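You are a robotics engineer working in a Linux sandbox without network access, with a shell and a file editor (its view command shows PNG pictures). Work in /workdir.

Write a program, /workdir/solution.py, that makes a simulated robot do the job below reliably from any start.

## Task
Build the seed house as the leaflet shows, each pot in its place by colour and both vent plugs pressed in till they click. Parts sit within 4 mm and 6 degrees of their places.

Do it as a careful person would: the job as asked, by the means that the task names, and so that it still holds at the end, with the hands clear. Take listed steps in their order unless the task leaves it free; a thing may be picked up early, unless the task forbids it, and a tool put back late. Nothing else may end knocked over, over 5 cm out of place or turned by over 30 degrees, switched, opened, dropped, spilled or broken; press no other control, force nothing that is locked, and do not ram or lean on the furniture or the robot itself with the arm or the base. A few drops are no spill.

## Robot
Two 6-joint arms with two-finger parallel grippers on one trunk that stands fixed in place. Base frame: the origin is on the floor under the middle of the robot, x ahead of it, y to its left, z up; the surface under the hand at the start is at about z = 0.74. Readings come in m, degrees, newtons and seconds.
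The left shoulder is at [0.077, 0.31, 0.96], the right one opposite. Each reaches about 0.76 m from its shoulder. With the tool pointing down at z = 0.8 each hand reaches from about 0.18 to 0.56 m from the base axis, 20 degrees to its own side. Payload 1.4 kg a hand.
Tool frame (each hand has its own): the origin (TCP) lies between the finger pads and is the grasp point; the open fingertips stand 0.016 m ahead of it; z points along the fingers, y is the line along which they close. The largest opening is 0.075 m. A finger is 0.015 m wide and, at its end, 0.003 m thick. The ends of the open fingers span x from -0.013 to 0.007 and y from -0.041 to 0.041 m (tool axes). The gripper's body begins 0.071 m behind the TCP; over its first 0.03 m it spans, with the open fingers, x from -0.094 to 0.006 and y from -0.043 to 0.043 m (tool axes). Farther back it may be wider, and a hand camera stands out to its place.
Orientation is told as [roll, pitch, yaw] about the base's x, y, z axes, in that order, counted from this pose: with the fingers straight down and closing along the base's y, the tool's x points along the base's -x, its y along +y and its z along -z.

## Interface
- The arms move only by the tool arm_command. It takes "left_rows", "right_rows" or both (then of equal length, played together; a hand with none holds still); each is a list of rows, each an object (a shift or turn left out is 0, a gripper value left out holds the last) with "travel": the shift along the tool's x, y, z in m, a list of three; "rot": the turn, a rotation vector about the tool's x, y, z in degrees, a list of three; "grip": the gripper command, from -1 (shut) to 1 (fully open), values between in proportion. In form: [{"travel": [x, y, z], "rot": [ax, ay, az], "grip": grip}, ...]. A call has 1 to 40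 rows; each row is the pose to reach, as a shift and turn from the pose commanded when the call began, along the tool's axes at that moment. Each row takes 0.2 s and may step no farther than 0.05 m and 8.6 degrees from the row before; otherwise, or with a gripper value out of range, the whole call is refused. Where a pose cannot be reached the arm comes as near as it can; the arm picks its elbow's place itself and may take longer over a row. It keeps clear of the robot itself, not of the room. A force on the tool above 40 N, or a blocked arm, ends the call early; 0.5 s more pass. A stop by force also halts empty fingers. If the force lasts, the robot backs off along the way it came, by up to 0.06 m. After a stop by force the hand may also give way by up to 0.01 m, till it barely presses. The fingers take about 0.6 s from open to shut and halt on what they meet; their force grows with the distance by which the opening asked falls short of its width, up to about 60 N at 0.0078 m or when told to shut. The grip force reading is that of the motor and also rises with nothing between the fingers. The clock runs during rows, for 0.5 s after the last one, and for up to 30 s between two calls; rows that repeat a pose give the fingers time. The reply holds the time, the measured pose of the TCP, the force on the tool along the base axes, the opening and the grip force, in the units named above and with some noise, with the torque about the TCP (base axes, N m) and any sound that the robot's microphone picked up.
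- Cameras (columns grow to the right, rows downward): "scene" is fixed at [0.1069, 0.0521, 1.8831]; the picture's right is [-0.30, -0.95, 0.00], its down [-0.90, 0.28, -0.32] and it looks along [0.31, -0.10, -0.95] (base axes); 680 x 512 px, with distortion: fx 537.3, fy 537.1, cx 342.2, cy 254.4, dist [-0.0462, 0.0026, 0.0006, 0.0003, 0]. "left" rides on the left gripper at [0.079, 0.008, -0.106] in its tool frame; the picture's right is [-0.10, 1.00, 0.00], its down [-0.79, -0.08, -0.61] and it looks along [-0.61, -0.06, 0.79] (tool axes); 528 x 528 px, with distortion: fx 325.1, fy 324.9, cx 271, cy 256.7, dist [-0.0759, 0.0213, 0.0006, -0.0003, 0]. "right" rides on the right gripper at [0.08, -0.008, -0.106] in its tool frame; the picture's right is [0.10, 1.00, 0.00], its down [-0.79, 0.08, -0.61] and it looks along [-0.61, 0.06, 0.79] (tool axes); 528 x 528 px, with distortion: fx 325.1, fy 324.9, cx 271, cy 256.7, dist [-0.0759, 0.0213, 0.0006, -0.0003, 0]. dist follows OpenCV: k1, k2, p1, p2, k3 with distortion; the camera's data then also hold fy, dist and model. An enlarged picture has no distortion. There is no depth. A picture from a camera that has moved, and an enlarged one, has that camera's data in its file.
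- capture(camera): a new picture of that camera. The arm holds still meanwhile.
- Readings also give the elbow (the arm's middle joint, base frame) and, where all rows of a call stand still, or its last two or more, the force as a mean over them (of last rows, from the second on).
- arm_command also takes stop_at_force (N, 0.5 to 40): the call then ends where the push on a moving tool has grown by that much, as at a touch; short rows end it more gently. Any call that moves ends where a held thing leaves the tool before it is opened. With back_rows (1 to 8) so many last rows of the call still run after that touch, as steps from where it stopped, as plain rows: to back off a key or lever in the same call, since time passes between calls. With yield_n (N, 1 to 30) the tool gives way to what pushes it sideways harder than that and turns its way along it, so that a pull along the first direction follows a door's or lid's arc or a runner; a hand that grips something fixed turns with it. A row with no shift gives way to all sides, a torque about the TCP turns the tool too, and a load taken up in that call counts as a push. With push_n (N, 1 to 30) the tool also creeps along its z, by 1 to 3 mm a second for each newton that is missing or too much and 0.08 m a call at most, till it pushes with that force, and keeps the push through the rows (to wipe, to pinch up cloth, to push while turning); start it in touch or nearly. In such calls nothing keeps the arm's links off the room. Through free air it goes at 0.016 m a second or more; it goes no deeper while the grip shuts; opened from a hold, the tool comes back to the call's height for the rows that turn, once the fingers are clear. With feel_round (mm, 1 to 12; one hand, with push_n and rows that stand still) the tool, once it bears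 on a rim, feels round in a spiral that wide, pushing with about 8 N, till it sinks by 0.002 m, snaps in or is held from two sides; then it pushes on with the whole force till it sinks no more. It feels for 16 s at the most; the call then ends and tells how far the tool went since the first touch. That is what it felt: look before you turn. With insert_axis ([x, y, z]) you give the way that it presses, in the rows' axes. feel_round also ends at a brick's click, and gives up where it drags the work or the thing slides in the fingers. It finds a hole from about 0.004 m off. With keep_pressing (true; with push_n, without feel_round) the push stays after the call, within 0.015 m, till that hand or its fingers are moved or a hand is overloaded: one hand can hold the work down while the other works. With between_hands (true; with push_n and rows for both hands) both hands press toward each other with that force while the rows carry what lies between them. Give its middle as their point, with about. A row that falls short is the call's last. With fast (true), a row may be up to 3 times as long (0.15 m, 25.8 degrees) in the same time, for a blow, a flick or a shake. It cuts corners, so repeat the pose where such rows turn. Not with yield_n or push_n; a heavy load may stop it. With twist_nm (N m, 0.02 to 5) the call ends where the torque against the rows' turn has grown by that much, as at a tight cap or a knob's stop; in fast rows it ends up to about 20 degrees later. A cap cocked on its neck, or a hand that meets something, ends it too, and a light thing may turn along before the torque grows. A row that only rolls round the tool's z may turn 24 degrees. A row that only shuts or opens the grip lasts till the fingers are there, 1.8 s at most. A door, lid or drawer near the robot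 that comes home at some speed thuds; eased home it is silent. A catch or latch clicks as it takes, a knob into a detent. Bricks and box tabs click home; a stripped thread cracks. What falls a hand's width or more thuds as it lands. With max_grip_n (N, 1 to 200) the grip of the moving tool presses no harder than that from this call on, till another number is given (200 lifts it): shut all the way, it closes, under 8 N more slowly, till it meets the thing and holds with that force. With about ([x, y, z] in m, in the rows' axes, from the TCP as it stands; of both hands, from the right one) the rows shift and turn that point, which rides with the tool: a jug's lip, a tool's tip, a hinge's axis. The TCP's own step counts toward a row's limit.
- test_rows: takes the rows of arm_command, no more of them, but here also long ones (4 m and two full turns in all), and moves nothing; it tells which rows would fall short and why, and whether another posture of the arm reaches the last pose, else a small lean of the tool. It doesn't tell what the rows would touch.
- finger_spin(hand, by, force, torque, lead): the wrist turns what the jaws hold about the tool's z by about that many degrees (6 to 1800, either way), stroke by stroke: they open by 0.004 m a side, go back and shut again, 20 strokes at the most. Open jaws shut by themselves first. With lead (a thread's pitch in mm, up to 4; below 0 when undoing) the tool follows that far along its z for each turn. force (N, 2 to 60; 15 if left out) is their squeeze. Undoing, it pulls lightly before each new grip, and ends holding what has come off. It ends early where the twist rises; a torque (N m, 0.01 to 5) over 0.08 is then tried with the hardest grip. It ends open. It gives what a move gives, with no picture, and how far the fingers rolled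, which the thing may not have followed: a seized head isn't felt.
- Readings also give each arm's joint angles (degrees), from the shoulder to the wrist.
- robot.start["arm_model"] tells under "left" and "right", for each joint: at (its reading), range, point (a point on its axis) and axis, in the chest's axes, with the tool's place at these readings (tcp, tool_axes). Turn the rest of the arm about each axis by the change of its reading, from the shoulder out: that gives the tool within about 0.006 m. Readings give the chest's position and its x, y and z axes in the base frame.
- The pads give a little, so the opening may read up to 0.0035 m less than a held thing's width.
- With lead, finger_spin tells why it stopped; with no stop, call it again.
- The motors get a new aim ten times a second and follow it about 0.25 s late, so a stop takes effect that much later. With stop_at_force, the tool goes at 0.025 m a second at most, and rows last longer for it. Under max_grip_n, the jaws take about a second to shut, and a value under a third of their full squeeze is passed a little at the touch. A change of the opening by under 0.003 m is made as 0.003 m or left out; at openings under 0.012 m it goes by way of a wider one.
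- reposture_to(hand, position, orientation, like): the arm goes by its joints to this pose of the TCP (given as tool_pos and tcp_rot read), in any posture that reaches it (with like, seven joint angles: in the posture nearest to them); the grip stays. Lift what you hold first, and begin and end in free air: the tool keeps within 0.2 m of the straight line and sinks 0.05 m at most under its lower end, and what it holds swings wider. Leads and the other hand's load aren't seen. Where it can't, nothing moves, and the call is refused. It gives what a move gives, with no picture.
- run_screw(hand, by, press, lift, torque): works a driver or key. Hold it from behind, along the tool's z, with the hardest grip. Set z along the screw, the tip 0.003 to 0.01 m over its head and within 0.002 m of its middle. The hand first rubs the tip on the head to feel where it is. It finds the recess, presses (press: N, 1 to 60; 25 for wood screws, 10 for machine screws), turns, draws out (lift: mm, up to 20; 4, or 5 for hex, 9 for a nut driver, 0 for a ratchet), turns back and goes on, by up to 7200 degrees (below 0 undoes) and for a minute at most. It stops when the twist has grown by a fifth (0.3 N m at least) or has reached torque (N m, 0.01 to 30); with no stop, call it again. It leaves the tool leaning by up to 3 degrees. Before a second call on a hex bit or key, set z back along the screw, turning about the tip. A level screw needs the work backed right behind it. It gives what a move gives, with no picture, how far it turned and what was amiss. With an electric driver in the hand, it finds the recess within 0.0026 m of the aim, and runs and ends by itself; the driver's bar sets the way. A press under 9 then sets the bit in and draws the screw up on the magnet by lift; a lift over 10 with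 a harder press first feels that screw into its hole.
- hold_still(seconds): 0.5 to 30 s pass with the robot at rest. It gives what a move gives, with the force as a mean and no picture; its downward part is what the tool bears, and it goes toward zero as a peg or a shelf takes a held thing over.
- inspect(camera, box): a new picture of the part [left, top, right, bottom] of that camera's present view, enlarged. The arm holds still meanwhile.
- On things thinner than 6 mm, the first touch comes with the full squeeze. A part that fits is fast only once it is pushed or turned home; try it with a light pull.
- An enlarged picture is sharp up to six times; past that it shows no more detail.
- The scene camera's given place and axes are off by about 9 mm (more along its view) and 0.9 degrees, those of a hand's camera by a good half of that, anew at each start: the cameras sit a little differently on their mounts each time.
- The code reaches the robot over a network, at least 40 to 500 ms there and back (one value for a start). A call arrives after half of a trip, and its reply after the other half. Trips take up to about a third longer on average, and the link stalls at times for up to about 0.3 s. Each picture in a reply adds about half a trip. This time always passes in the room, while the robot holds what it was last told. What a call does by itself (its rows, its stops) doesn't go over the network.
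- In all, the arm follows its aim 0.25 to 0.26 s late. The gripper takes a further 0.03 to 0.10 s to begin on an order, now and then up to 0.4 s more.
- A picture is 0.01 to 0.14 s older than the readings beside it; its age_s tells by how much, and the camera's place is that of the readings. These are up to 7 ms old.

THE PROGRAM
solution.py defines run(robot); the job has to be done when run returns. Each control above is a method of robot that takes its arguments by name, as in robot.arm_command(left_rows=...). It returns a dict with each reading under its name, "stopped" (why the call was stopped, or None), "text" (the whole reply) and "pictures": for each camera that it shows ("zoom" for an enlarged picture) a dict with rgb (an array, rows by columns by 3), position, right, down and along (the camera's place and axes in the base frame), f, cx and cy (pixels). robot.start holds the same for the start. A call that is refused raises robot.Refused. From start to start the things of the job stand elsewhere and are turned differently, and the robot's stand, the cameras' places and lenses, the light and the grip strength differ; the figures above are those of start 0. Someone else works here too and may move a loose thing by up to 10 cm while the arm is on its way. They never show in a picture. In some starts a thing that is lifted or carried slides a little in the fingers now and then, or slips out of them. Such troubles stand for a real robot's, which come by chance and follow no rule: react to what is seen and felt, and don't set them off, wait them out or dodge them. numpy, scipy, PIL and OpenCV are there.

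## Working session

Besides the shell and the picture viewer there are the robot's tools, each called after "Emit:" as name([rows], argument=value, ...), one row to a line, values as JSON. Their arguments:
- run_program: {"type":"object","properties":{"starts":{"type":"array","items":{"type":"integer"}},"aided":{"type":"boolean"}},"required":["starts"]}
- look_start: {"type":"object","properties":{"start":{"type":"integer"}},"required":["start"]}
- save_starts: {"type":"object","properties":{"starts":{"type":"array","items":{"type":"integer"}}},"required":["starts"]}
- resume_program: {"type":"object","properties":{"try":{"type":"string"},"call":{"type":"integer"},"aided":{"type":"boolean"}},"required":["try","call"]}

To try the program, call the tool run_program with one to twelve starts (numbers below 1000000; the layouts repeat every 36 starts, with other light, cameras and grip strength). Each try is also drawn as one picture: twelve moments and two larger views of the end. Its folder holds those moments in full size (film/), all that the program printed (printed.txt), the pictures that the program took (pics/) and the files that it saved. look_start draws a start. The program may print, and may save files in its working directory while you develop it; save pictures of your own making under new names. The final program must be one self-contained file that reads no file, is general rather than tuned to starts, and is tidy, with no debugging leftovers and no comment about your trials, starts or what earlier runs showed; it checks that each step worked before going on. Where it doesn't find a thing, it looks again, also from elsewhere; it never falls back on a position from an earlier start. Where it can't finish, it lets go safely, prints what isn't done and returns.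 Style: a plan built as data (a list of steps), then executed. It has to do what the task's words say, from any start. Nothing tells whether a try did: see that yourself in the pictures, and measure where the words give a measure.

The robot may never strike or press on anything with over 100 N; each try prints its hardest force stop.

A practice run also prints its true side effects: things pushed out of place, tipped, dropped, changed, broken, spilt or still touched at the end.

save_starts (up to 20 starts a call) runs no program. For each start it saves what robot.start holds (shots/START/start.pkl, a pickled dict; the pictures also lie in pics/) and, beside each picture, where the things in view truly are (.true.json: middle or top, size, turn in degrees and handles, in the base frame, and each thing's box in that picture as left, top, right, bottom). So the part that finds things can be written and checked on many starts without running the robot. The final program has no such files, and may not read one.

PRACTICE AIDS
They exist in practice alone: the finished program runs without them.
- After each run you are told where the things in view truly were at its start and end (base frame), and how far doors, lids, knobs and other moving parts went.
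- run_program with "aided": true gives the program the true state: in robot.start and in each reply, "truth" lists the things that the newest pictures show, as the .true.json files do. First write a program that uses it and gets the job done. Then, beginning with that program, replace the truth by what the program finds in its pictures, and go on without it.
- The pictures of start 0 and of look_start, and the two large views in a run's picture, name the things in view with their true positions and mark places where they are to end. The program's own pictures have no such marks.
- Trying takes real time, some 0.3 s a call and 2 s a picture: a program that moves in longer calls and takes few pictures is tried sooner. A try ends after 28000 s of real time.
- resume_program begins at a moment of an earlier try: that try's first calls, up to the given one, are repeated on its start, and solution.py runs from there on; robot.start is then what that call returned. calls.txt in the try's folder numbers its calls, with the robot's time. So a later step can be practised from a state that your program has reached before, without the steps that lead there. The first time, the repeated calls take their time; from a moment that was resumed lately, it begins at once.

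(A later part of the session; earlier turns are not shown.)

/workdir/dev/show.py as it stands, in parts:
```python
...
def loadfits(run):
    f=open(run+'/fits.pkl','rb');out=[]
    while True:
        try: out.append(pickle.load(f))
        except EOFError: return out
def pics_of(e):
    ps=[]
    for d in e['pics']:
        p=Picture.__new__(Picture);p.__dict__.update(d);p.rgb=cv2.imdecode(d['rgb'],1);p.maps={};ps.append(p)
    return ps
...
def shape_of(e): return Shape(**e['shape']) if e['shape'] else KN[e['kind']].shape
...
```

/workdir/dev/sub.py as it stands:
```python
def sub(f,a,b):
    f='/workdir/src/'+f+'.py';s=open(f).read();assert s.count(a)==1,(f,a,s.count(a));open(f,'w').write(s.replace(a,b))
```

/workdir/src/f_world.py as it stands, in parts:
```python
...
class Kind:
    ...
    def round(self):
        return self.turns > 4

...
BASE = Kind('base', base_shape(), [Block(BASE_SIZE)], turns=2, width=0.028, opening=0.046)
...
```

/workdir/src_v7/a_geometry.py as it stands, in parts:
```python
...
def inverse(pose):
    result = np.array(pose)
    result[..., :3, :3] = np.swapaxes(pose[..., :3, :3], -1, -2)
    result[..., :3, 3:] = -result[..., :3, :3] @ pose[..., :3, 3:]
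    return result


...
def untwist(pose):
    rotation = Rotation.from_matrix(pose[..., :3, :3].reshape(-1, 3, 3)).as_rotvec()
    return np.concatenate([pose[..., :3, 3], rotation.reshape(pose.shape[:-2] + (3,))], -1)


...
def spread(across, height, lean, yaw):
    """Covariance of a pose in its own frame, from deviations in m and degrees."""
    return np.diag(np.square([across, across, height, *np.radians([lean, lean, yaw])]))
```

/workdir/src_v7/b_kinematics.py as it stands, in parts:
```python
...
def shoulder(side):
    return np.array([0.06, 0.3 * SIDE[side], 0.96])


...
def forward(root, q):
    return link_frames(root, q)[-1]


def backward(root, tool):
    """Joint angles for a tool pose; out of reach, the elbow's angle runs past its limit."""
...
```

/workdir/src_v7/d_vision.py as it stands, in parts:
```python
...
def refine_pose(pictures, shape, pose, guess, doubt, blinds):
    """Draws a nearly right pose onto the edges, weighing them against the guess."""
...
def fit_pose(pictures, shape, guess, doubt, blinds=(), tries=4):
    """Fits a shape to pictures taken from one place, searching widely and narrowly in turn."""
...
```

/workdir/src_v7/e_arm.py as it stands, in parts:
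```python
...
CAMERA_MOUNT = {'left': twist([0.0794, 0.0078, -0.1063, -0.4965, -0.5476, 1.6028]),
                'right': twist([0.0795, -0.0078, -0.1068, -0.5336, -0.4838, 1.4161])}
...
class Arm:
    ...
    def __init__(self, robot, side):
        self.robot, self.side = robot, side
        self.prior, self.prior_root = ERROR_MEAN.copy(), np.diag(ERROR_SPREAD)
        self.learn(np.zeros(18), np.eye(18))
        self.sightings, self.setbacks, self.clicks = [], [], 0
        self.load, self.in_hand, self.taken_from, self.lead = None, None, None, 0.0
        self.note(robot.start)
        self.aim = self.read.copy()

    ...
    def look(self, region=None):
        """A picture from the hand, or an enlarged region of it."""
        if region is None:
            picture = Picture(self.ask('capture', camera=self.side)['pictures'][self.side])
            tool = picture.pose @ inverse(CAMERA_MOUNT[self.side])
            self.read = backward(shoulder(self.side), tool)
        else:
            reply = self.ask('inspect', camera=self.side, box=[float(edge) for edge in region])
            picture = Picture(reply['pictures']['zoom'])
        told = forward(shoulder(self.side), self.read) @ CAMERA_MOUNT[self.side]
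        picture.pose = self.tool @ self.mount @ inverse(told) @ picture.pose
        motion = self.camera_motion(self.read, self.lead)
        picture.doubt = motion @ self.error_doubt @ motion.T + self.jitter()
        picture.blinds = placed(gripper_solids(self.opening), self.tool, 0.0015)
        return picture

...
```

```bash
cd /workdir; cp -r src src_v8; cat > /tmp/e.py <<'E'
exec(open('dev/sub.py').read())
sub('e_arm',"""            tool = picture.pose @ inverse(CAMERA_MOUNT[self.side])
            self.read = backward(shoulder(self.side), tool)
""","""            self.told = picture.pose
""")
sub('e_arm',"""        told = forward(shoulder(self.side), self.read) @ CAMERA_MOUNT[self.side]
        picture.pose = self.tool @ self.mount @ inverse(told) @ picture.pose
""","""        picture.pose = self.tool @ self.mount @ inverse(self.told) @ picture.pose
""")
sub('e_arm',"""        self.load, self.in_hand, self.taken_from, self.lead = None, None, None, 0.0
""","""        self.load, self.in_hand, self.taken_from = None, None, None
        self.lead, self.told = 0.0, None
""")
E
python3 /tmp/e.py; grep -v "stops so far\|STATE" runs/050_start167/trace.txt | awk '$1>=1854' | grep -v "  obs\|   dip" | cut -c1-200 | awk '$1<2240' | grep -v " fit " ; echo; grep -v "stops so far\|STATE" runs/050_start167/trace.txt | awk '$1>=1958 && $1<=1986' | cut -c1-200
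```

```text
1854   SEATED post [ 0.2 -1.1 -0.7 -0.3  0.2 -0.1]
1854 TAKE post right cost 0.22 lean 20 [ 0.55 -0.38] -> [ 0.29 -0.14  0.75]
1859   closed 0.0194 off [-0.  -0.5  2.9 -0.1 -0.4  0.1]
1872    home True [ 1.2 -2.   2.9  0.  -0.5  0.2]
1872   let go [ 0.1 -1.7  8.4] [-0.   1.2  1.5 -2.1 -0.6  0.2]
1875   SEATED post [ 0.1 -0.1 -0.3 -0.2  0.1 -0.1]
1875 STEP slide the long panes in cpu 431
1875 TAKE long pane right cost 0.44 lean 35 [ 0.53 -0.3 ] -> [ 0.44 -0.04  0.77]
1879   closed 0.0022 off [-4.2  0.  -1.2 -0.2  0.5 -0.1]
1898    home True [ 0.2  0.2 -0.6  0.1 -0.  -0.1]
1898   let go [1.1 0.1 3.6] [ 0.2  0.9  0.8 -0.7 -0.3  0.3]
1901   SEATED long pane [-0.6  1.9 -2.1  1.7 -1.8  0.8]
1901 TAKE long pane right cost 0.39 lean 10 [ 0.54 -0.26] -> [ 0.29 -0.04  0.77]
1906   closed 0.0022 off [ 2.2  0.   1.4 -0.  -0.3  0.3]
1925    home True [ 0.3  0.8 -0.8  0.2  0.1 -0.1]
1925   let go [ 0.2 -0.2  3.5] [ 0.2  0.7  1.  -0.9 -0.6  0.3]
1928   SEATED long pane [-0.   0.2  0.2 -0.6 -0.   0. ]
1928 STEP slide the short panes in cpu 449
1928 TAKE short pane right cost 0.50 lean 40 [ 0.54 -0.23] -> [0.37 0.07 0.77]
1933   closed 0.002 off [-0.5  0.   0.4 -0.1 -0.1 -0.2]
1955    home True [-0.4  0.9 -0.3  0.1  0.1 -0.1]
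1955   let go [0.5 0.5 2.6] [-0.2  0.9  0.9 -0.8 -0.5 -0.2]
1958   SEATED short pane [-0.1 -0.6  1.2 -0.7 -0.3  0.2]
1958 TAKE short pane right cost 0.55 lean 50 [ 0.54 -0.19] -> [ 0.37 -0.14  0.77]
1963   closed 0.002 off [ 0.1  0.   0.4 -0.1  0.  -0.1]
1982    home True [-0.7  2.   0.1  0.3  0.2  0.4]
1982   let go [-1.6 -0.6  5.5] [-0.2  1.1  0.8 -0.9 -0.6 -0.4]
1985   SEATED short pane [-0.5  0.7 -2.5  1.6 -0.7  0.5]
1985 STEP put the roof on cpu 466
1985 TAKE roof left cost 0.05 lean 20 [0.49 0.51] -> [ 0.37 -0.04  0.86]
1990   closed 0.0138 off [-0.4  0.   0.9  0.3 -0.   0.5]
2220   TROUBLE the left arm fell short: out of reach
2225   let go [-4.9 -1.2  3.1] [ 0.3  1.5 -0.8 -0.7 -0.3  0.5]
2228 TAKE roof left cost 0.16 lean 30 [0.39 0.31] -> [ 0.37 -0.04  0.86]
2233   closed 0.0136 off [-0.1  0.   1.3  0.1 -0.2  0. ]

1958       fit ? 0.56 254 [ 3.3 -1.2 -0.4 -0.1 -0.2 -0.4] #886
1958       fit short pane 0.63 221 [-0.1 -0.6  1.2 -0.7 -0.3  0.2] #887
1958   SEATED short pane [-0.1 -0.6  1.2 -0.7 -0.3  0.2]
1958 TAKE short pane right cost 0.55 lean 50 [ 0.54 -0.19] -> [ 0.37 -0.14  0.77]
1961       fit short pane 0.9 253 [-0.9  1.8  0.3 -0.5  0.  -0.3] #888
1963   closed 0.002 off [ 0.1  0.   0.4 -0.1  0.  -0.1]
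1969       fit ? 0.55 474 [ 6.4 -1.2  0.6 -0.1 -0.1 -0.6] #889
1969       fit short pane 0.8 637 [-0.9  6.2 -1.  -0.   0.   0.8] #890
1969       fit post 0.83 248 [ 0.4 -0.2  0.5  0.4 -0.2  0.5] #891
1969       fit post 0.93 235 [ 0.  -0.1 -0.   0.1 -0.   0.2] #892
1969    obs [-5.1  3.3 14.1 -0.5  1.   1. ] new [-0.9  6.2 -1. ] miss [-4.1  1.7  2.5] 
1977       fit ? 0.57 473 [ 6.2 -1.1  0.1 -0.   0.  -0.6] #893
1977       fit short pane 0.82 645 [ 0.  -0.1  0.6  0.1 -0.1  0.1] #894
1977       fit post 0.81 247 [ 0.4 -0.2  0.5  0.3 -0.2  0.5] #895
1977       fit post 0.91 236 [ 0.1 -0.2 -0.   0.1 -0.   0.2] #896
1977    obs [-0.2  0.6  5.8  0.7 -0.6  0. ] new [ 0.  -0.1  0.6] miss [-0.7 -0.3  0. ] 
1978    dip [-0.7  0.1  0.4]
1981       fit ? 0.61 474 [ 6.4 -1.2  0.5 -0.1  0.  -0.6] #897
1981       fit short pane 0.81 596 [ 0.2  0.4  0.2  0.1 -0.1 -0.1] #898
1981       fit post 0.76 241 [ 0.2 -0.2  0.5 -0.2  0.7 -0.1] #899
1981       fit post 0.93 216 [-0.  -0.   0.   0.1  0.6  0.1] #900
1981    obs [-2.8 -0.4 -8.  -0.7  1.4 -0.1] new [0.2 0.4 0.2] miss [-0.4  1.3 -0.2] IN
1982    home True [-0.7  2.   0.1  0.3  0.2  0.4]
1982   let go [-1.6 -0.6  5.5] [-0.2  1.1  0.8 -0.9 -0.6 -0.4]
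1985       fit ? 0.6 447 [ 6.8 -0.9  0.6  0.   0.  -0.4] #901
1985       fit short pane 0.7 187 [-0.5  0.7 -2.5  1.6 -0.7  0.5] #902
1985   SEATED short pane [-0.5  0.7 -2.5  1.6 -0.7  0.5]
1985 STEP put the roof on cpu 466
1985 TAKE roof left cost 0.05 lean 20 [0.49 0.51] -> [ 0.37 -0.04  0.86]
```

View /workdir/runs/050_start167/film.png

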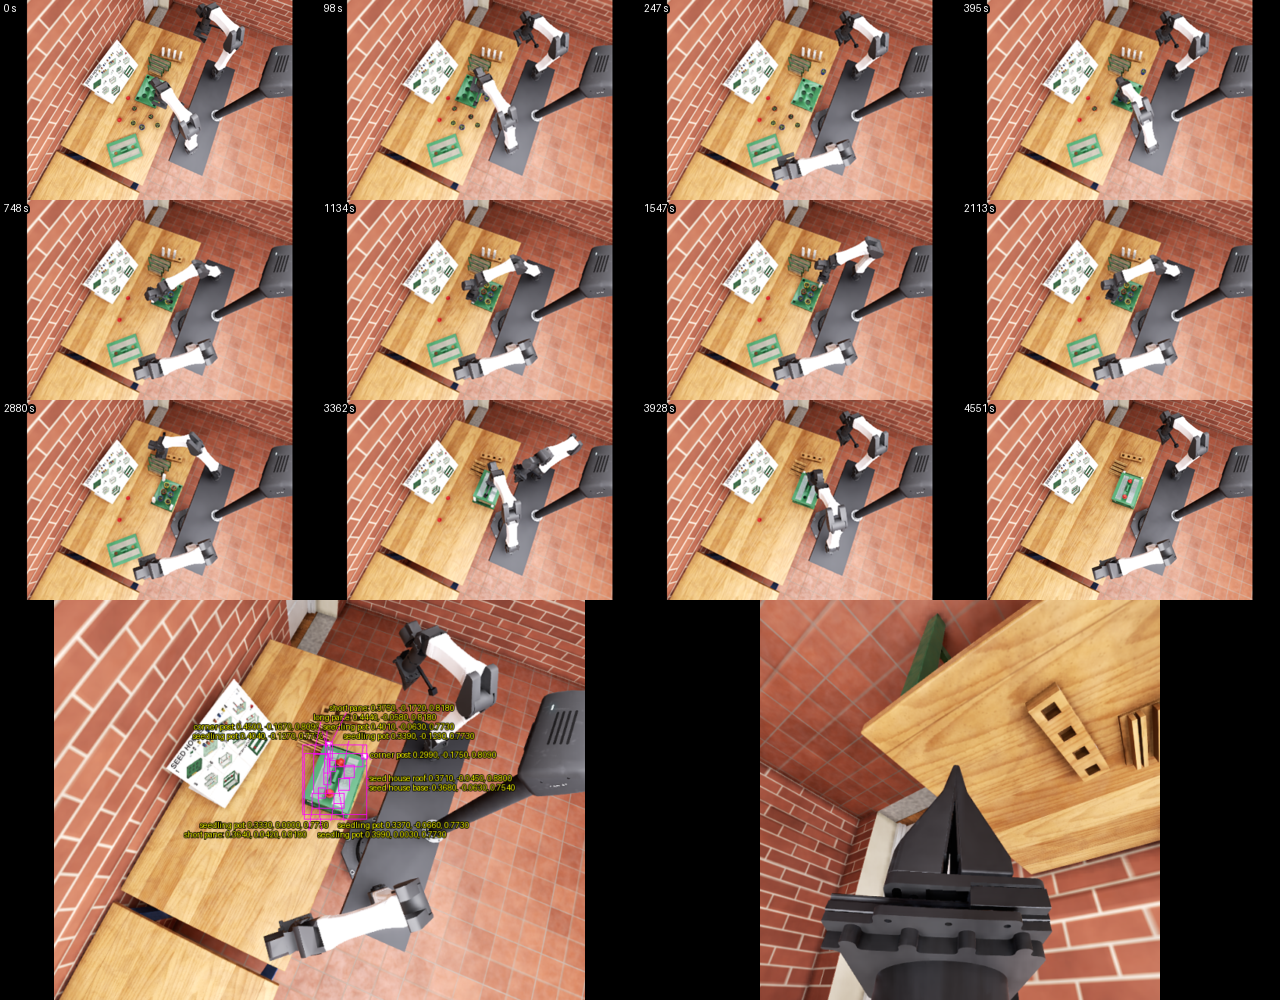

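```bash
cd /workdir; grep -v "stops so far\|STATE" runs/050_start167/trace.txt | awk '$1>=1985 && $1<=2030' | cut -c1-160; echo ...; grep -v "stops so far\|STATE" runs/050_start167/trace.txt | awk '$1>=2228 && $1<=2408' | grep -v "   dip" | cut -c1-160 | (head -12; echo ...; tail -22)
```

```text
1985       fit ? 0.6 447 [ 6.8 -0.9  0.6  0.   0.  -0.4] #901
1985       fit short pane 0.7 187 [-0.5  0.7 -2.5  1.6 -0.7  0.5] #902
1985   SEATED short pane [-0.5  0.7 -2.5  1.6 -0.7  0.5]
1985 STEP put the roof on cpu 466
1985 TAKE roof left cost 0.05 lean 20 [0.49 0.51] -> [ 0.37 -0.04  0.86]
1988       fit roof 0.81 237 [-1.6 -1.6 -1.5  0.7 -0.2 -0.1] #903
1990   closed 0.0138 off [-0.4  0.   0.9  0.3 -0.   0.5]
1992       fit roof 0.7 187 [-1.   0.1  1.5  0.4  0.  -0.2] #904
1996       fit ? 0.4 734 [ 7.1  2.7 -1.5 -0.2 -0.3  2.4] #905
1996       fit roof 0.94 680 [-7.1  0.1 -2.7 -0.8  1.  -2.2] #906
1996    obs [-8.2 -8.3 10.3 -1.9  1.9 -3. ] new [-7.1  0.1 -2.7] miss [-9.7 -9.7 -7.8] 
2009       fit ? 0.4 755 [0.9 1.6 1.8 0.3 0.7 2.6] #907
2009       fit roof 0.86 671 [ 4.5  0.7 -2.5 -0.4 -1.2 -0.5] #908
2009    obs [ 5.1  0.8  3.   1.5 -1.3 -0.8] new [ 4.5  0.7 -2.5] miss [ 4.6  0.4 -2. ] 
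2020       fit ? 0.4 762 [0.9 0.5 2.8 0.3 0.7 3.5] #909
2020       fit roof 0.91 669 [ 1.3  0.1 -1.2 -0.4 -0.1 -0.8] #910
2020    obs [ 1.5  0.1  4.   3.5 -0.3 -0.9] new [ 1.3  0.1 -1.2] miss [ 1.  -0.4 -2.4] 
...
2228       fit roof 0.89 228 [ 0.1 -0.4 -1.   0.2  0.5  0.1] #935
2228 TAKE roof left cost 0.16 lean 30 [0.39 0.31] -> [ 0.37 -0.04  0.86]
2231       fit roof 0.75 244 [ 3.   0.4 -0.8  0.2 -0.3  0.3] #936
2233   closed 0.0136 off [-0.1  0.   1.3  0.1 -0.2  0. ]
2235       fit roof 0.68 195 [-2.  -0.1  1.1  0.3 -0.4 -0.2] #937
2239       fit ? 0.36 552 [ 3.9  2.   0.6 -0.   0.2  2.6] #938
2239       fit roof 0.93 620 [-2.6 -1.1 -2.9 -1.   1.2 -2.5] #939
2239    obs [-6.8 -5.2  8.6 -2.1  2.7 -2.7] new [-2.6 -1.1 -2.9] miss [-7.9 -6.4 -7. ] 
2252       fit ? 0.36 584 [ 0.5 -2.   0.6 -0.1  0.  -0.4] #940
2252       fit roof 0.92 621 [ 2.5  3.1  2.2 -0.1 -0.2  2.8] #941
2252    obs [ 2.3  3.1  7.4 -0.9  1.1  2.9] new [2.5 3.1 2.2] miss [1.3 2.1 7.1] 
2262       fit ? 0.38 554 [ 4.2  2.4  0.2 -0.1  0.1  2.4] #942
...
```

```bash
cd /workdir; grep -v "stops so far\|STATE" runs/050_start167/trace.txt | awk '$1>=2370 && $1<=2407' | cut -c1-160;  grep "fit ?" runs/050_start167/trace.txt | awk '$1>=181' | awk 'NR%12==1' | cut -c1-100; cat src/d_vision.py; cat dev/redo.py dev/show.py
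```

```text
2370       fit ? 0.37 551 [2.6 2.2 0.2 0.  0.  2.4] #964
2370       fit roof 0.93 614 [ 1.2 -0.   0.  -0.1 -0.   0.1] #965
2370    obs [ 1.8  0.5  5.4 -0.9 -0.   0.1] new [ 1.2 -0.   0. ] miss [ 1.1 -0.3  0.3] 
2371    dip [-5.8  3.6  0.8]
2373       fit ? 0.37 548 [ 2.9  2.2  0.1 -0.1 -0.   2.4] #966
2373       fit roof 0.92 621 [ 0.5 -0.2  0.8  0.1 -0.5  0. ] #967
2373    obs [ 4.4  1.9 -0.9 -1.  -0.5 -0.1] new [ 0.5 -0.2  0.8] miss [ 4.6  2.  -0.2] 
2391       fit ? 0.37 550 [ 3.2  2.2  0.3 -0.   0.   2.4] #968
2391       fit roof 0.93 618 [-0.4  0.5 -0.9 -0.2  0.1  0.1] #969
2391    obs [-1.4  0.6  5.   1.2 -1.6  0.1] new [-0.4  0.5 -0.9] miss [-2.1 -0.1  0.3] 
2400       fit ? 0.37 550 [ 3.3  2.1  0.3 -0.1 -0.   2.5] #970
2400       fit roof 0.93 611 [-0.  -0.3  0.2 -0.  -0.1 -0.1] #971
2400    obs [ 0.   0.3  6.5  1.  -2.  -0.1] new [-0.  -0.3  0.2] miss [-0.9 -0.6 -0.4] 
2401    dip [-0.6  0.4  3.5]
2403       fit ? 0.35 482 [ 0.6  2.2 -0.  -0.1 -0.1  2.6] #972
2403       fit roof 0.92 619 [ 2.   0.8  0.3 -0.2  0.1 -0.1] #973
2403    obs [ 0.2 -1.7 -5.8 -0.7 -0.8 -0.2] new [2.  0.8 0.3] miss [ 1.1 -0.8 -0.6] IN
2404    home True [ 0.  -1.   2.2 -0.5 -0.7 -0.2]
2404   let go [-3.   4.6  2.7] [-0.6  1.3 -0.3 -0.9  1.5 -0.4]
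2407       fit ? 0.34 242 [ 1.1  2.2  0.2  0.1 -0.1  2.4] #974
2407       fit roof 0.88 304 [-0.1 -0.9  1.9 -0.7 -1.  -0.1] #975
2407   SEATED roof [-0.1 -0.9  1.9 -0.7 -1.  -0.1]
2407 STEP set the plugs in the vents cpu 526
2407 TAKE plug left cost 0.50 lean 50 [0.65 0.12] -> [ 0.37 -0.1   0.87]
 181       fit ? 0.64 442 [ 3.1 -0.5  0.2  0.1  0.4 -0.2] #113
 253       fit ? 0.66 109 [ 2.5  2.2  0.5  0.2 -0.  -0.4] #142
 333       fit ? 0.65 119 [ 2.3  3.   1.2 -0.   0.5 -0.8] #166
 404       fit ? 0.59 120 [ 2.9  2.7  1.3  0.1  0.  -0.6] #190
 453       fit ? 0.77 129 [-2.2  0.4  1.4 -0.1 -0.2 -0.2] #214
 517       fit ? 0.69 124 [-3.4 -0.2  1.3  0.3 -0.  -0.8] #238
 582       fit ? 0.8 126 [-2.8 -0.3  1.7 -0.  -0.2 -0.2] #262
 669       fit ? 0.75 161 [-0.8  2.1  1.2 -0.2  0.3  0.5] #286
 755       fit ? 0.78 162 [-1.1  2.1  1.2 -0.2  0.3  0.6] #310
 837       fit ? 0.72 165 [-0.1  2.5  1.1 -0.   0.2  0.4] #334
 898       fit ? 0.76 532 [-0.2 -1.7 -0.7 -0.2 -0.   0.3] #358
 956       fit ? 0.72 530 [ 0.2 -0.3  0.2 -0.3 -0.1 -0.1] #382
1004       fit ? 0.75 545 [ 1.1 -0.4 -1.7  0.1 -0.  -0.4] #406
1057       fit ? 0.74 529 [ 2.4 -0.6 -1.3  0.3 -0.1  0. ] #430
1106       fit ? 0.76 544 [ 1.5 -0.  -1.9  0.1  0.1 -0.4] #454
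1167       fit ? 0.64 127 [-4.1  0.3  1.3  0.4  0.1 -0.4] #478
1219       fit ? 0.74 139 [-4.1 -0.5  2.  -0.  -0.   0. ] #502
1265       fit ? 0.71 163 [-0.4  0.7  1.4  0.1 -0.2 -0.2] #526
1356       fit ? 0.74 160 [-0.6  2.   0.9 -0.3  0.2  0.7] #550
1405       fit ? 0.67 514 [ 2.7  2.2  0.6 -0.4  0.4 -0.6] #576
1454       fit ? 0.75 563 [ 0.7 -0.2  1.7 -0.5  1.   0.1] #599
1496       fit ? 0.7 543 [ 4.7  0.3 -1.3 -0.2  0.2 -0. ] #626
1540       fit ? 0.68 540 [ 3.8  0.9 -1.6 -0.   0.2 -0.1] #650
1583       fit ? 0.7 480 [ 0.5 -1.3 -0.4 -0.3 -0.1 -0.1] #674
1616       fit ? 0.71 478 [-1.  -0.2 -2.  -0.1  0.   0.2] #698
1645       fit ? 0.73 473 [-0.8 -0.4 -2.  -0.1  0.   0.3] #722
1684       fit ? 0.72 473 [ 1.3 -1.4 -2.  -0.1  0.3 -0.1] #746
1736       fit ? 0.67 471 [ 2.1 -1.8 -2.3 -0.2  0.1 -0.2] #770
1780       fit ? 0.78 227 [ 5.8  0.7 -1.4 -0.3 -0.  -0.3] #794
1830       fit ? 0.77 236 [ 5.8  0.4 -1.6 -0.5 -0.  -0.3] #818
1885       fit ? 0.63 244 [ 5.1 -1.  -0.1 -0.2  0.2 -0.3] #844
1969       fit ? 0.55 474 [ 6.4 -1.2  0.6 -0.1 -0.1 -0.6] #889
2114       fit ? 0.35 677 [10.1  3.4  2.5  0.2  0.2  0.8] #921
2305       fit ? 0.38 554 [ 3.4  1.8  0.2 -0.2 -0.1  2.5] #950
2407       fit ? 0.34 242 [ 1.1  2.2  0.2  0.1 -0.1  2.4] #974
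# ---------------------------------------------------------------- pictures and edge fitting

LINEAR_LIGHT = (np.arange(256, dtype=np.float32) / 255) ** 2.2
TINTS = {'green': lambda r, g, b: (g > 0.96 * r + 3) & (g > b + 4 + 0.06 * g),
         'red': lambda r, g, b: (r > 1.9 * g + 15) & (g - b < 0.1 * r),
         'white': lambda r, g, b: np.minimum(r, b) > np.maximum(0.7 * np.maximum(r, g), 60),
         'wood': lambda r, g, b: (r > 1.15 * b) & (g - b > 0.35 * (r - b)) & (r > g)}


class Picture:
    """A picture together with its lens and its camera's pose in the room."""

    def __init__(self, data):
        self.rgb = np.ascontiguousarray(data['rgb'], np.uint8)
        self.size = np.array(self.rgb.shape[1::-1])
        self.focal = np.array([data['f'], data.get('fy', data['f'])])
        self.middle = np.array([data['cx'], data['cy']])
        self.lens = np.array(data.get('dist', np.zeros(5)), float)
        self.pose = shift(*data['position'])
        axes = np.array([data['right'], data['down'], data['along']]).T
        self.pose[:3, :3] = Rotation.from_matrix(axes).as_matrix()
        self.doubt = np.zeros((6, 6))
        self.blinds = []
        self.maps = {}

    def move(self, correction):
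        self.pose, self.blinds = correction @ self.pose, placed(self.blinds, correction)

    def project(self, points):
        """Pixels of points in the room; what the lens cannot see lands far outside."""
        local = apply(inverse(self.pose), points)
        flat = local[..., :2] / np.maximum(local[..., 2:], 1e-6)
        square = (flat ** 2).sum(-1, keepdims=True)
        k1, k2, p1, p2, _ = self.lens
        skew = np.array([p2, p1])
        bent = flat * (1 + k1 * square + k2 * square ** 2 + 2 * (flat @ skew)[..., None])
        return np.where(square < 2.5, (bent + square * skew) * self.focal + self.middle, -1e4)

    def rays(self, pixels):
        matrix = np.diag([*self.focal, 1])
        matrix[:2, 2] = self.middle
        flat = cv2.undistortPoints(np.array(pixels, float).reshape(-1, 1, 2), matrix, self.lens)
        return np.c_[flat[:, 0], np.ones(len(flat))] @ self.pose[:3, :3].T

    def covers(self, pixels, margin=3):
        return ((pixels > margin) & (pixels < self.size - 1 - margin)).all(-1)

    def tint(self, name):
        """A map that is 1 where the picture has this tint, -1 where not, 0 where it cannot tell."""
        if name not in self.maps:
            colour = cv2.GaussianBlur(self.rgb, (0, 0), 0.8).astype(np.float32).transpose(2, 0, 1)
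            hits = cv2.dilate(np.uint8(TINTS[name](*colour)), np.ones((3, 3)))
            pixels = np.stack(np.meshgrid(*[np.arange(4, side, 8) for side in self.size]), -1)
            eye = self.pose[:3, 3]
            blind = hidden(eye, eye + 0.4 * unit(self.rays(pixels)), self.blinds)
            blind = cv2.resize(np.uint8(blind).reshape(pixels.shape[:2]) * 255, self.size)
            self.maps[name] = np.int8(2 * hits - 1.0) * np.pad(blind[1:-1, 1:-1] == 0, 1)
        return self.maps[name]

    def tinted(self, name, points):
        """The values of that map where these points show."""
        cells = np.clip(np.round(self.project(points)), 0, self.size - 1).astype(int)
        return self.tint(name)[cells[..., 1], cells[..., 0]]

    def edge_strength(self, pixels, layers, blur):
        """How strong the edges near these pixels are, in one of eight directions each."""
        scale = max(1, int(blur / 1.4))
        if blur not in self.maps:
            image = self.rgb.astype(np.float32)
            light = image.mean(2, keepdims=True)
            tones = np.dstack([0.8 * (image - light), light]) / np.sqrt(light + 12)
            tones = cv2.GaussianBlur(tones, (0, 0), max(0.7, blur / 2.5))
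            right, down = (cv2.Sobel(tones, -1, i, 1 - i) * max(1, blur / 2.5) for i in (1, 0))
            rr, rd, dd = (right * right).sum(2), (right * down).sum(2), (down * down).sum(2)
            strength, angle = (rr + dd) / (rr + dd + 6), np.arctan2(2 * rd, rr - dd)
            maps = [strength * np.exp(3 * np.cos(angle - np.float32(k * np.pi / 4)) - 3)
                    for k in range(8)]
            maps = np.array([cv2.GaussianBlur(m, (0, 0), blur * 0.8)[::scale, ::scale]
                             for m in maps])
            self.maps[blur] = (maps - 0.7 * maps.mean(0)).astype(np.float16)
        maps = self.maps[blur]
        cells = np.clip(np.round(pixels / scale), 0, np.array(maps.shape[:0:-1]) - 1).astype(int)
        return maps[layers, cells[..., 1], cells[..., 0]] * self.covers(pixels).astype(float)


def sample(image, pixels, method=cv2.INTER_LINEAR):
    pixels = pixels.astype(np.float32)
    return cv2.remap(image, pixels[..., 0], pixels[..., 1], method,
                     borderMode=cv2.BORDER_REPLICATE)


def hidden(eye, points, solids):
    """Which of the points the solids hide from the eye."""
    result = np.zeros(len(points), bool)
    for solid in solids:
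        room = solid[:, 3] - solid[:, :3] @ eye
        rate = (points - eye) @ solid[:, :3].T
        cross = room / np.where(np.abs(rate) < 1e-12, 1e-12, rate)
        enter = np.where(rate < -1e-12, cross, 0).max(1)
        leave = np.where(rate >= -1e-12, cross, 1).min(1)
        result |= (np.maximum(enter, 0) < np.minimum(leave, 1))
    return result


def visible_edges(picture, shape, pose, blinds, margin=3):
    """The edge points that the picture shows, thinned out where they crowd in it."""
    eye = picture.pose[:3, 3]
    edges = shape.seen_edges(apply(inverse(pose), eye))
    edges = edges[picture.covers(picture.project(apply(pose, edges[:, :3])), margin)]
    solids = [*placed(shape.solids, pose, -0.0001), *picture.blinds, *blinds]
    edges = edges[~hidden(eye, apply(pose, edges[:, :3]), solids)]
    cells = np.round(picture.project(apply(pose, edges[:, :3])) / 3)
    return edges[np.diff(cells, axis=0, prepend=-1).any(1)]


def edge_motion(picture, pose, edges):
    """Pixels of edge points, their normals, and how a twist moves them along those."""
    pixels = picture.project(apply(pose, edges[:, :3]))
    along = unit(picture.project(apply(pose, edges[:, :3] + 1e-5 * edges[:, 3:])) - pixels)
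    normals = along[:, ::-1] * [-1, 1]
    moved = picture.project(apply(pose @ twist(1e-6 * np.eye(6)), edges[:, :3]))
    return pixels, normals, 1e6 * ((moved - pixels) * normals).sum(-1).T


def edge_offsets(picture, pixels, normals, reach):
    """How far along its normal each pixel lies from the likeliest edge, and how clear that is."""
    steps = np.arange(-reach - 2, reach + 2.01, 0.5)
    lines = pixels[:, None] + steps[:, None] * normals[:, None]
    beside = normals[:, None, ::-1] * [-1, 1]
    linear = LINEAR_LIGHT[picture.rgb]
    profile = sum(sample(linear, lines + k * beside, cv2.INTER_CUBIC) for k in (-1, 0, 1)) / 3
    change = norm(profile[:, 3:] - profile[:, :-3])
    level = np.maximum(profile[:, 4:-1] + profile[:, 1:-4], 0).mean(2) / 2
    steps = (steps[3:] + steps[:-3])[1:-1] / 2
    before, here, after = change[:, :-2], change[:, 1:-1], change[:, 2:]
    clear = here ** 2 / (here ** 2 + 0.015 * (level + 0.006) ** 1.5)
    clear *= (here >= before) & (here > after)
    rows, peak = np.arange(len(pixels)), np.argmax(clear * np.exp(-(steps / reach) ** 2), 1)
    before, here, after = before[rows, peak], here[rows, peak], after[rows, peak]
    between = (before - after) / np.minimum(before - 2 * here + after, -1e-6) / 4
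    return steps[peak] + np.clip(between, -0.25, 0.25), clear[rows, peak]


@dataclass
class Fit:
    pose: np.ndarray
    information: np.ndarray  # what the edges alone tell about a twist of the pose
    agreement: float         # share of the visible edge points that lie on an edge
    points: int
    good: bool


def search_pose(picture, shape, pose, doubt, blinds, random):
    """Anneals a swarm of poses drawn from the doubt onto the picture's edges."""
    edges = visible_edges(picture, shape, pose, blinds, margin=-20)
    if len(edges) < 12:
        return pose
    edges = edges[random.permutation(len(edges))[:160]]
    _, normals, motion = edge_motion(picture, pose, edges)
    layers = np.round(np.arctan2(normals[:, 1], normals[:, 0]) * 8 / np.pi).astype(int) % 8
    root = np.linalg.cholesky(doubt + 1e-12 * np.eye(6))
    sizes, axes = np.linalg.eigh(root.T @ motion.T @ motion @ root / len(edges))
    root, sizes = root @ axes, np.sqrt(np.maximum(sizes, 1e-6))
    swarm = random.normal(size=(2500 if sizes[-1] > 5 else 600, 6))
    for blur in [blur for blur in (8, 5, 3, 2, 1.3, 1) if blur < max(sizes[-1] / 1.5, 1.5)]:
        for _ in range(2):
            poses = pose @ twist(swarm @ root.T)
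            pixels = picture.project(apply(poses, edges[:, :3]))
            score = picture.edge_strength(pixels, layers, blur).mean(1)
            score = score / max(score.max(), 1e-3) - 0.008 * (swarm ** 2).sum(1)
            if len(shape.green):
                score += 0.3 * picture.tinted('green', apply(poses, shape.green)).mean(1)
            best = swarm[np.argsort(-score)[:40]]
            jitter = random.normal(size=(12, 40, 6)) * np.minimum(0.45 * blur / sizes, 0.4)
            swarm = np.vstack([best, *(best + jitter)])
    return pose @ twist(root @ swarm[0])


def refine_pose(pictures, shape, pose, guess, doubt, blinds):
    """Draws a nearly right pose onto the edges, weighing them against the guess."""
    prior = np.linalg.inv(doubt + 1e-12 * np.eye(6))
    for reach in (3, 3, 2, 2, 1.5, 1.5):
        if reach > 1.5:
            seen = [visible_edges(picture, shape, pose, blinds) for picture in pictures]
        if sum(map(len, seen)) < 12:
            return Fit(guess, np.zeros((6, 6)), 0.0, 0, False)
        rows = []
        for picture, edges in zip(pictures, seen):
            if len(edges):
                pixels, normals, motion = edge_motion(picture, pose, edges)
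                zoom = (picture.focal[0] / pictures[0].focal[0]) ** 0.6
                offsets, clear = edge_offsets(picture, pixels, normals, round(2 * reach * zoom) / 2)
                rows.append(np.c_[motion / zoom, offsets / zoom, clear])
        rows = np.vstack(rows)
        motion, offsets, clear = rows[:, :6], rows[:, 6], rows[:, 7]
        away, step = untwist(inverse(guess) @ pose), np.zeros(6)
        for _ in range(4):
            weights = clear / (1 + ((offsets - motion @ step) / (0.25 * reach)) ** 2) ** 2
            information = motion.T * weights @ motion / 0.7 ** 2
            pull = motion.T @ (weights * offsets) / 0.7 ** 2 - prior @ away
            step = np.linalg.solve(information + prior, pull)
        pose = pose @ twist(step)
    agreement = np.mean((np.abs(offsets - motion @ step) < 0.7) & (clear > 0.4))
    return Fit(pose, information, agreement, len(rows), agreement > (0.32 if shape.plain else 0.42))


def fit_pose(pictures, shape, guess, doubt, blinds=(), tries=4):
    """Fits a shape to pictures taken from one place, searching widely and narrowly in turn."""
    random, fits = np.random.default_rng(0), []
    for width in [1, 0.1, 1, 0.1][:tries]:
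        start = search_pose(pictures[0], shape, guess, width * doubt, blinds, random)
        fits.append(refine_pose(pictures, shape, start, guess, doubt, blinds))
        if fits[-1].agreement > 0.72:
            break
    return max(fits, key=lambda fit: fit.agreement * min(fit.points, 40))


__name__='x'
exec(open('/workdir/dev/dry.py').read())
exec(open('/workdir/dev/harness.py').read().replace('def note(*a)','def note0(*a)').replace("def fit_pose(","def fit_pose0(")+"\ndef note(*a): pass")
def state(run,name):
    s=int(run.split('start')[1]);return load_state(FakeRobot(s if s%36<24 else 0),f'/workdir/runs/{run}/{name}.pkl')
exec(open('/workdir/dev/lib.py').read())
def loadfits(run):
    f=open(run+'/fits.pkl','rb');out=[]
    while True:
        try: out.append(pickle.load(f))
        except EOFError: return out
def pics_of(e):
    ps=[]
    for d in e['pics']:
        p=Picture.__new__(Picture);p.__dict__.update(d);p.rgb=cv2.imdecode(d['rgb'],1);p.maps={};ps.append(p)
    return ps
KN={v.name:v for v in list(globals().values()) if isinstance(v,Kind)}
def shape_of(e): return Shape(**e['shape']) if e['shape'] else KN[e['kind']].shape
if __name__=='__main__':
    F=loadfits(sys.argv[1]);ims=[]
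    for a in sys.argv[2:]:
        crop=a.endswith('c');raw=a.endswith('r');i=int(a.rstrip('cr'));e=F[i];sh=shape_of(e)
        for p in pics_of(e):
            p.blinds=p.blinds+e['blinds']
            im=draw(p,[] if raw else [(sh,e['guess'],(0,160,255)),(sh,e['fit'],(255,0,255))],2)
            if crop:
                u=p.project(apply(e['fit'],sh.edges[:,:3]))*2;c=(u.min(0)+u.max(0))/2;h=int(min(np.ptp(u,axis=0).max()*.8+30,528));im=cv2.getRectSubPix(im,(2*h,2*h),tuple(np.clip(c,h,1056-h)))
            im=cv2.resize(im,(528,528),interpolation=cv2.INTER_AREA);cv2.putText(im,f"{i} {e['kind']} {e['agreement']:.2f}",(5,20),0,.6,(255,255,0),2);ims.append(im)
    save(ims,'a',3)
```

```bash
cd /workdir; python3 dev/show.py runs/050_start167 897 901 905 905r 972 974
```

```text
(no output)
```

View /workdir/pics/a.png

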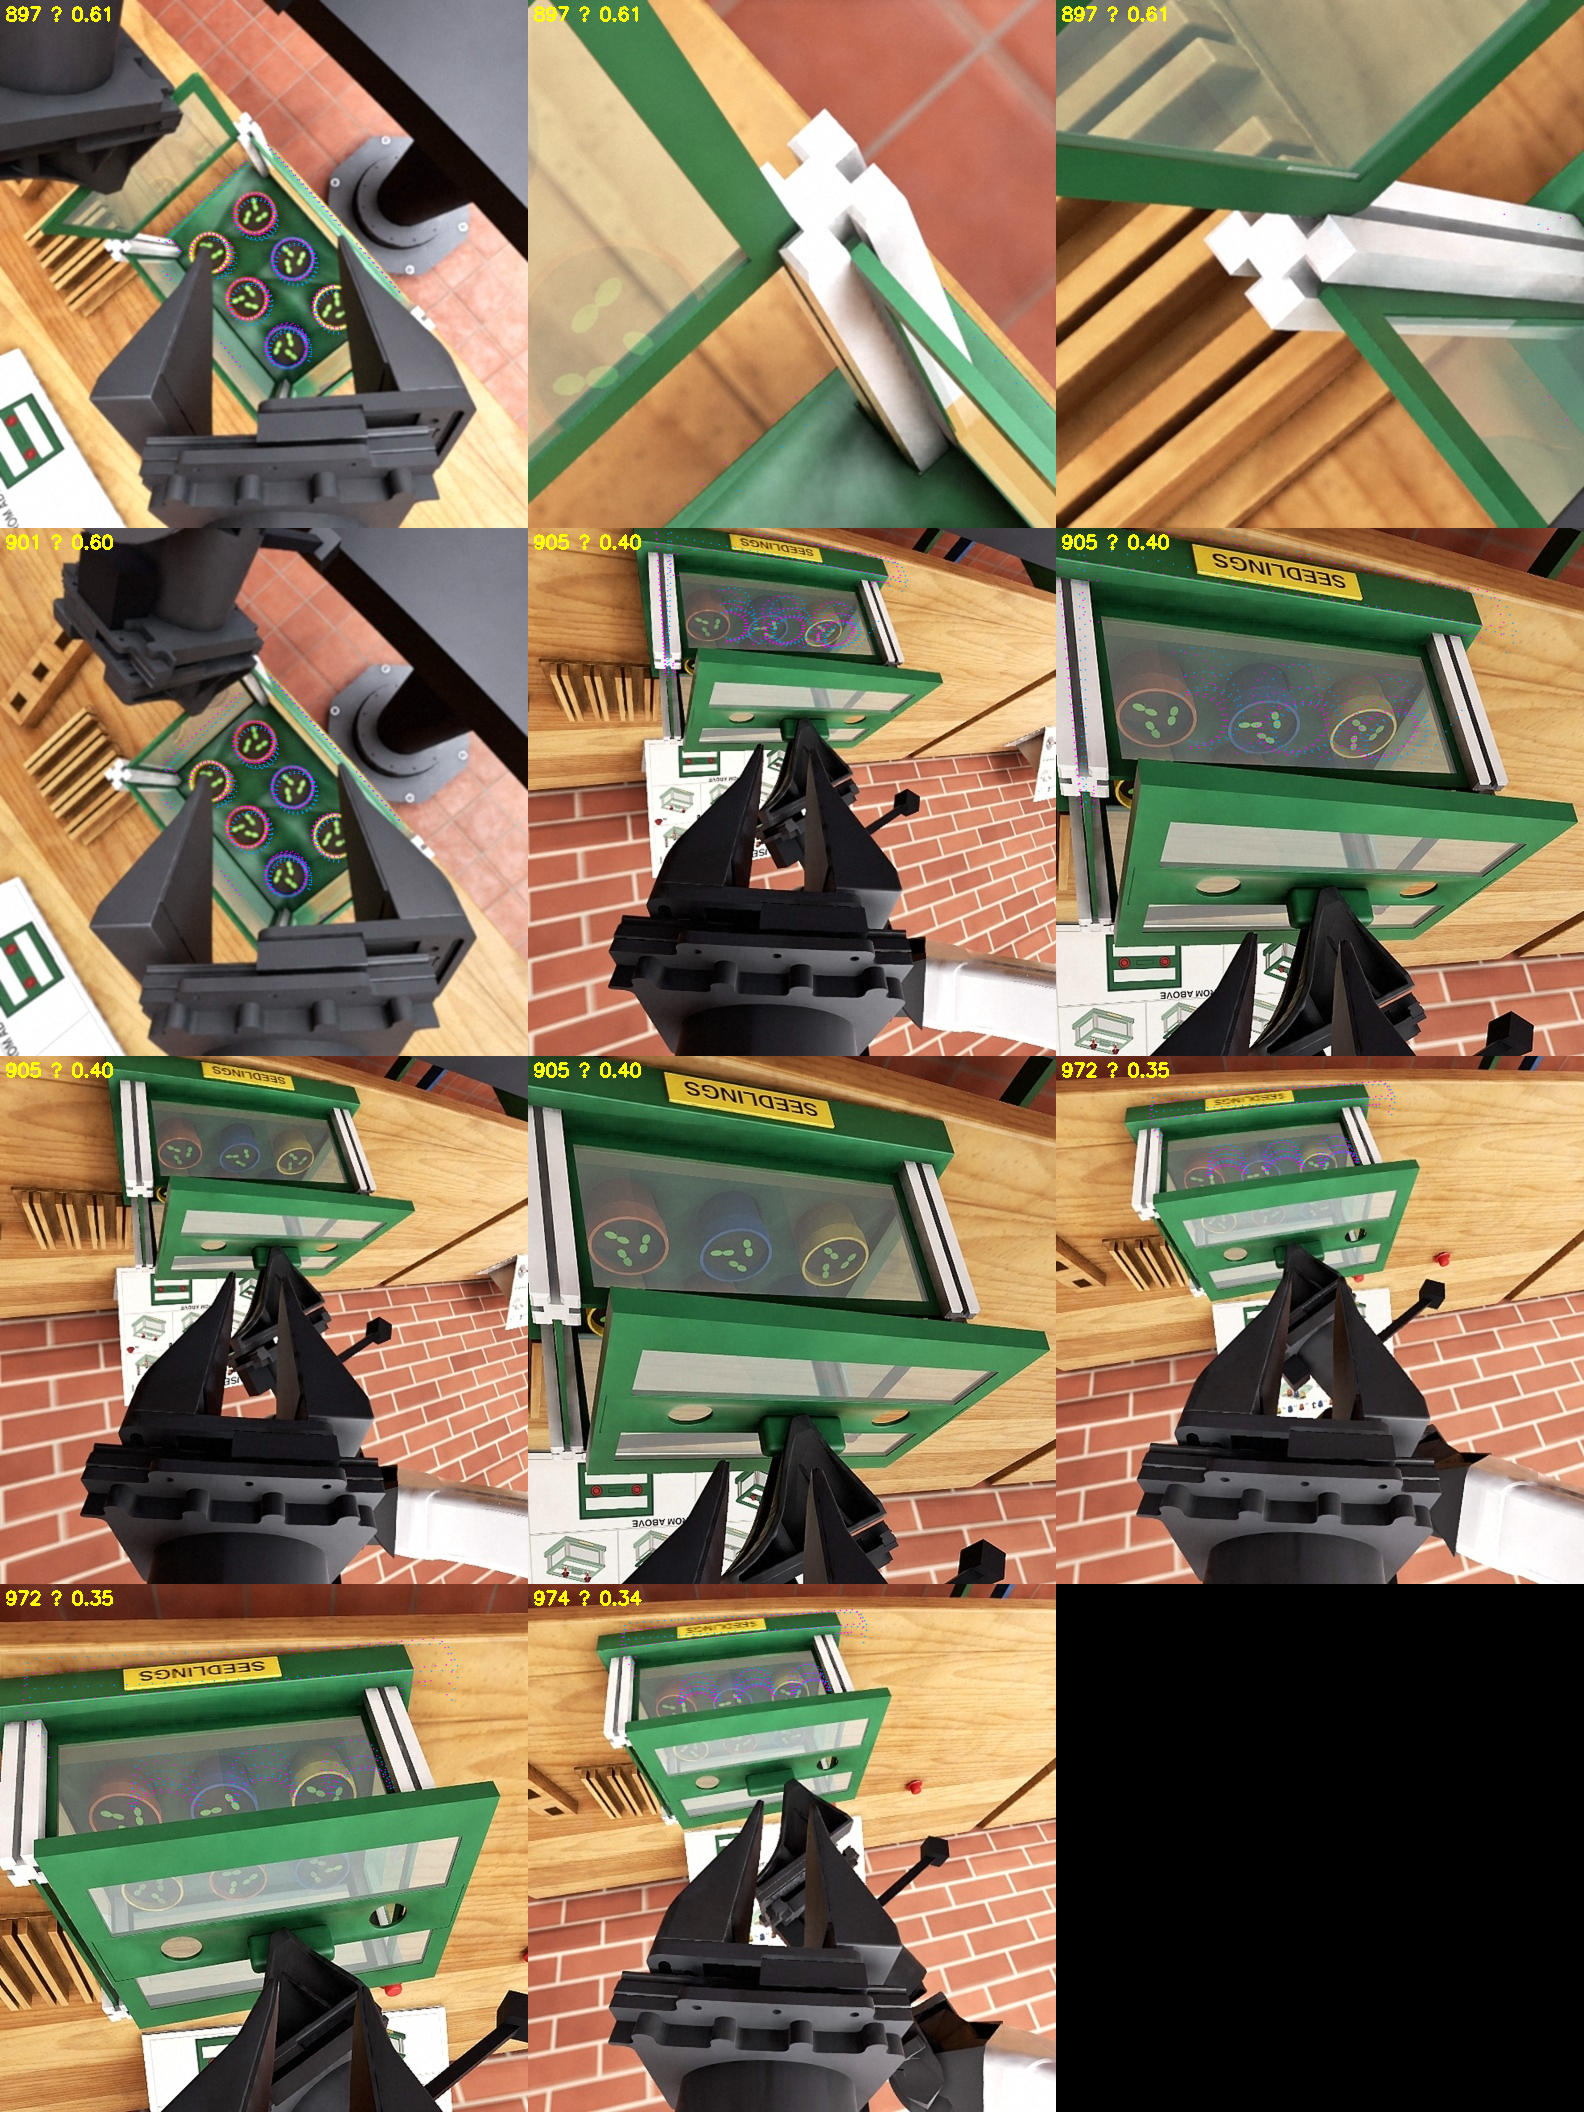

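```bash
cd /workdir; cat > dev/wide.py <<'E'
import sys
a=sys.argv[1:];sys.argv=['x'];__name__='x'
exec(open('/workdir/dev/show.py').read())
np.set_printoptions(precision=1,suppress=True,linewidth=170)
for run in a:
    F=loadfits(run);last=None;n=0
    for i,e in enumerate(F):
        if e['kind']!='?' or len(e['shape']['edges'])<len(BASE.shape.edges) or e['agreement']>0.6: continue
        key=e['pics'][0]['pose'][:3,3].round(2).tolist()
        if key==last: continue
        last=key;ps=pics_of(e);sh=shape_of(e)
        f=fit_pose(ps,sh,e['guess'],e['doubt'],e['blinds'])
        w=fit_pose(ps,sh,e['guess'],e['doubt']+spread(0.012,0,0,0),e['blinds'],1)
        b=refine_pose(ps,BASE.shape,f.pose,e['guess'],e['doubt'],e['blinds'])
        sd=lambda f:np.sqrt(np.diag(np.linalg.inv(f.information[:2,:2]+1e2*np.eye(2))))*1000
        print(run[5:],i,F[i+1]['kind'] if i+1<len(F) else '','%.2f'%f.agreement,f.points,'base %.2f'%b.agreement,b.points,(sd(b)*10).round(1),'wide %.2f'%w.agreement,w.points,untwist(inverse(f.pose)@w.pose)[:3]*1000,'off',untwist(inverse(e['guess'])@w.pose)[:3]*1000,flush=True)
E
(python3 dev/wide.py runs/050_start167 runs/050_start140 runs/050_start142 runs/050_start144 runs/050_start146 > /tmp/w1.txt 2>&1 &  python3 dev/wide.py runs/050_start149 runs/050_start150 runs/050_start152 runs/050_start154 runs/050_start157 runs/050_start164 > /tmp/w2.txt 2>&1; wait); cat /tmp/w1.txt /tmp/w2.txt | cut -c5-140
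```

```text
start167 108 pot 0.61 384 base 0.70 242 [0.6 0.5] wide 0.59 384 [ 0.3 -0.1  0.1] off [ 2.2 -0.2 -0.5]
start167 158 post 0.62 120 base 0.85 60 [1.3 1.1] wide 0.60 121 [0.4 0.3 0.3] off [3.1 3.4 0.6]
start167 871 long pane 0.56 515 base 0.58 253 [1.3 0.9] wide 0.55 514 [ 0.1  0.1 -0.1] off [ 5.9 -0.5 -1.1]
start167 886 short pane 0.53 254 base 0.54 148 [1.7 1.5] wide 0.50 254 [ 0.1  0.  -0.1] off [ 3.4 -1.2 -0.6]
start167 889 short pane 0.59 478 base 0.46 194 [1.9 1.1] wide 0.57 483 [ 0.5 -0.2 -0.4] off [ 7.1 -1.3 -0. ]
start167 905 roof 0.44 733 base 0.53 449 [0.8 0.8] wide 0.70 723 [18.4 -0.9  1.7] off [25.5  2.5  0.3]
start167 938 roof 0.39 547 base 0.48 314 [1.9 0.8] wide 0.65 551 [26.5  0.7 -0.5] off [25.3  3.5 -0.1]
start140 72 pot 0.60 133 base 0.67 106 [0.9 0.7] wide 0.60 133 [ 0.  0. -0.] off [0.3 0.2 2.2]
start142 94 pot 0.51 349 base 0.50 160 [0.7 0.8] wide 0.55 348 [-0.7  0.1  0.6] off [-1.  -0.7  0.6]
start142 96 pot 0.59 336 base 0.55 148 [0.8 0.8] wide 0.55 337 [ 0.  -0.4 -0.1] off [-1.4 -0.8  0.7]
start142 98 ? 0.59 313 base 0.51 139 [1.  0.8] wide 0.59 313 [-0.  0.  0.] off [-1.9 -0.3  1. ]
start142 99 pot 0.58 375 base 0.55 185 [0.8 0.7] wide 0.58 375 [-0.  0. -0.] off [-1.7 -0.3  1.8]
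start142 280 roof 0.52 694 base 0.55 335 [0.8 1.1] wide 0.52 694 [ 0.1 -0.   0.1] off [ 1.3 -2.6 -2. ]
start144 133 ? 0.65 185 base 0.48 87 [1.2 1.2] wide 0.65 185 [-0. -0.  0.] off [-2.2 -0.7 -1.5]
start146 251 roof 0.62 520 base 0.54 319 [1.4 0.7] wide 0.61 520 [ 0.1 -0.2 -0.3] off [ 5.7 -0.   0.8]
start149 17 ? 0.77 1348 base 0.33 299 [2.  1.8] wide 0.58 1372 [2.1 1.2 7. ] off [-3.4 -0.1  0.2]
start149 239 short pane 0.55 262 base 0.57 151 [1.7 1.6] wide 0.55 264 [ 0.2  0.2 -0.3] off [ 2.5  1.5 -2.8]
start152 116 post 0.81 69 base 0.90 31 [1.2 1.7] wide 0.81 69 [-0.  0.  0.] off [-1.3  1.3 -0.6]
start154 93 ? 0.59 223 base 0.73 136 [0.7 0.9] wide 0.59 225 [-0.  -0.4  0.1] off [-0.1 -3.9  0.2]
start154 113 ? 0.58 223 base 0.38 85 [1.4 1.2] wide 0.58 223 [ 0. -0. -0.] off [ 0.1 -2.7  0.6]
start157 352 short pane 0.66 319 base 0.62 149 [1.7 1.3] wide 0.70 316 [ 0.4 -0.1 -0.1] off [-1.8  9.2 -1.3]
start157 433 roof 0.61 635 base 0.64 443 [1.  0.6] wide 0.65 640 [-0.5  1.1  1. ] off [-2.7 10.8 -1.5]
start164 85 pot 0.56 227 base 0.70 157 [0.7 0.6] wide 0.55 228 [ 0.4 -0.4 -0.3] off [0.1 1.4 0.9]
start164 90 pot 0.54 340 base 0.67 153 [0.7 0.7] wide 0.53 338 [ 0.  0. -0.] off [-1.9  0.5 -1.1]
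start164 94 ? 0.60 312 base 0.61 140 [0.8 0.7] wide 0.60 312 [-0.  0.  0.] off [-1.6  2.  -0.5]
```

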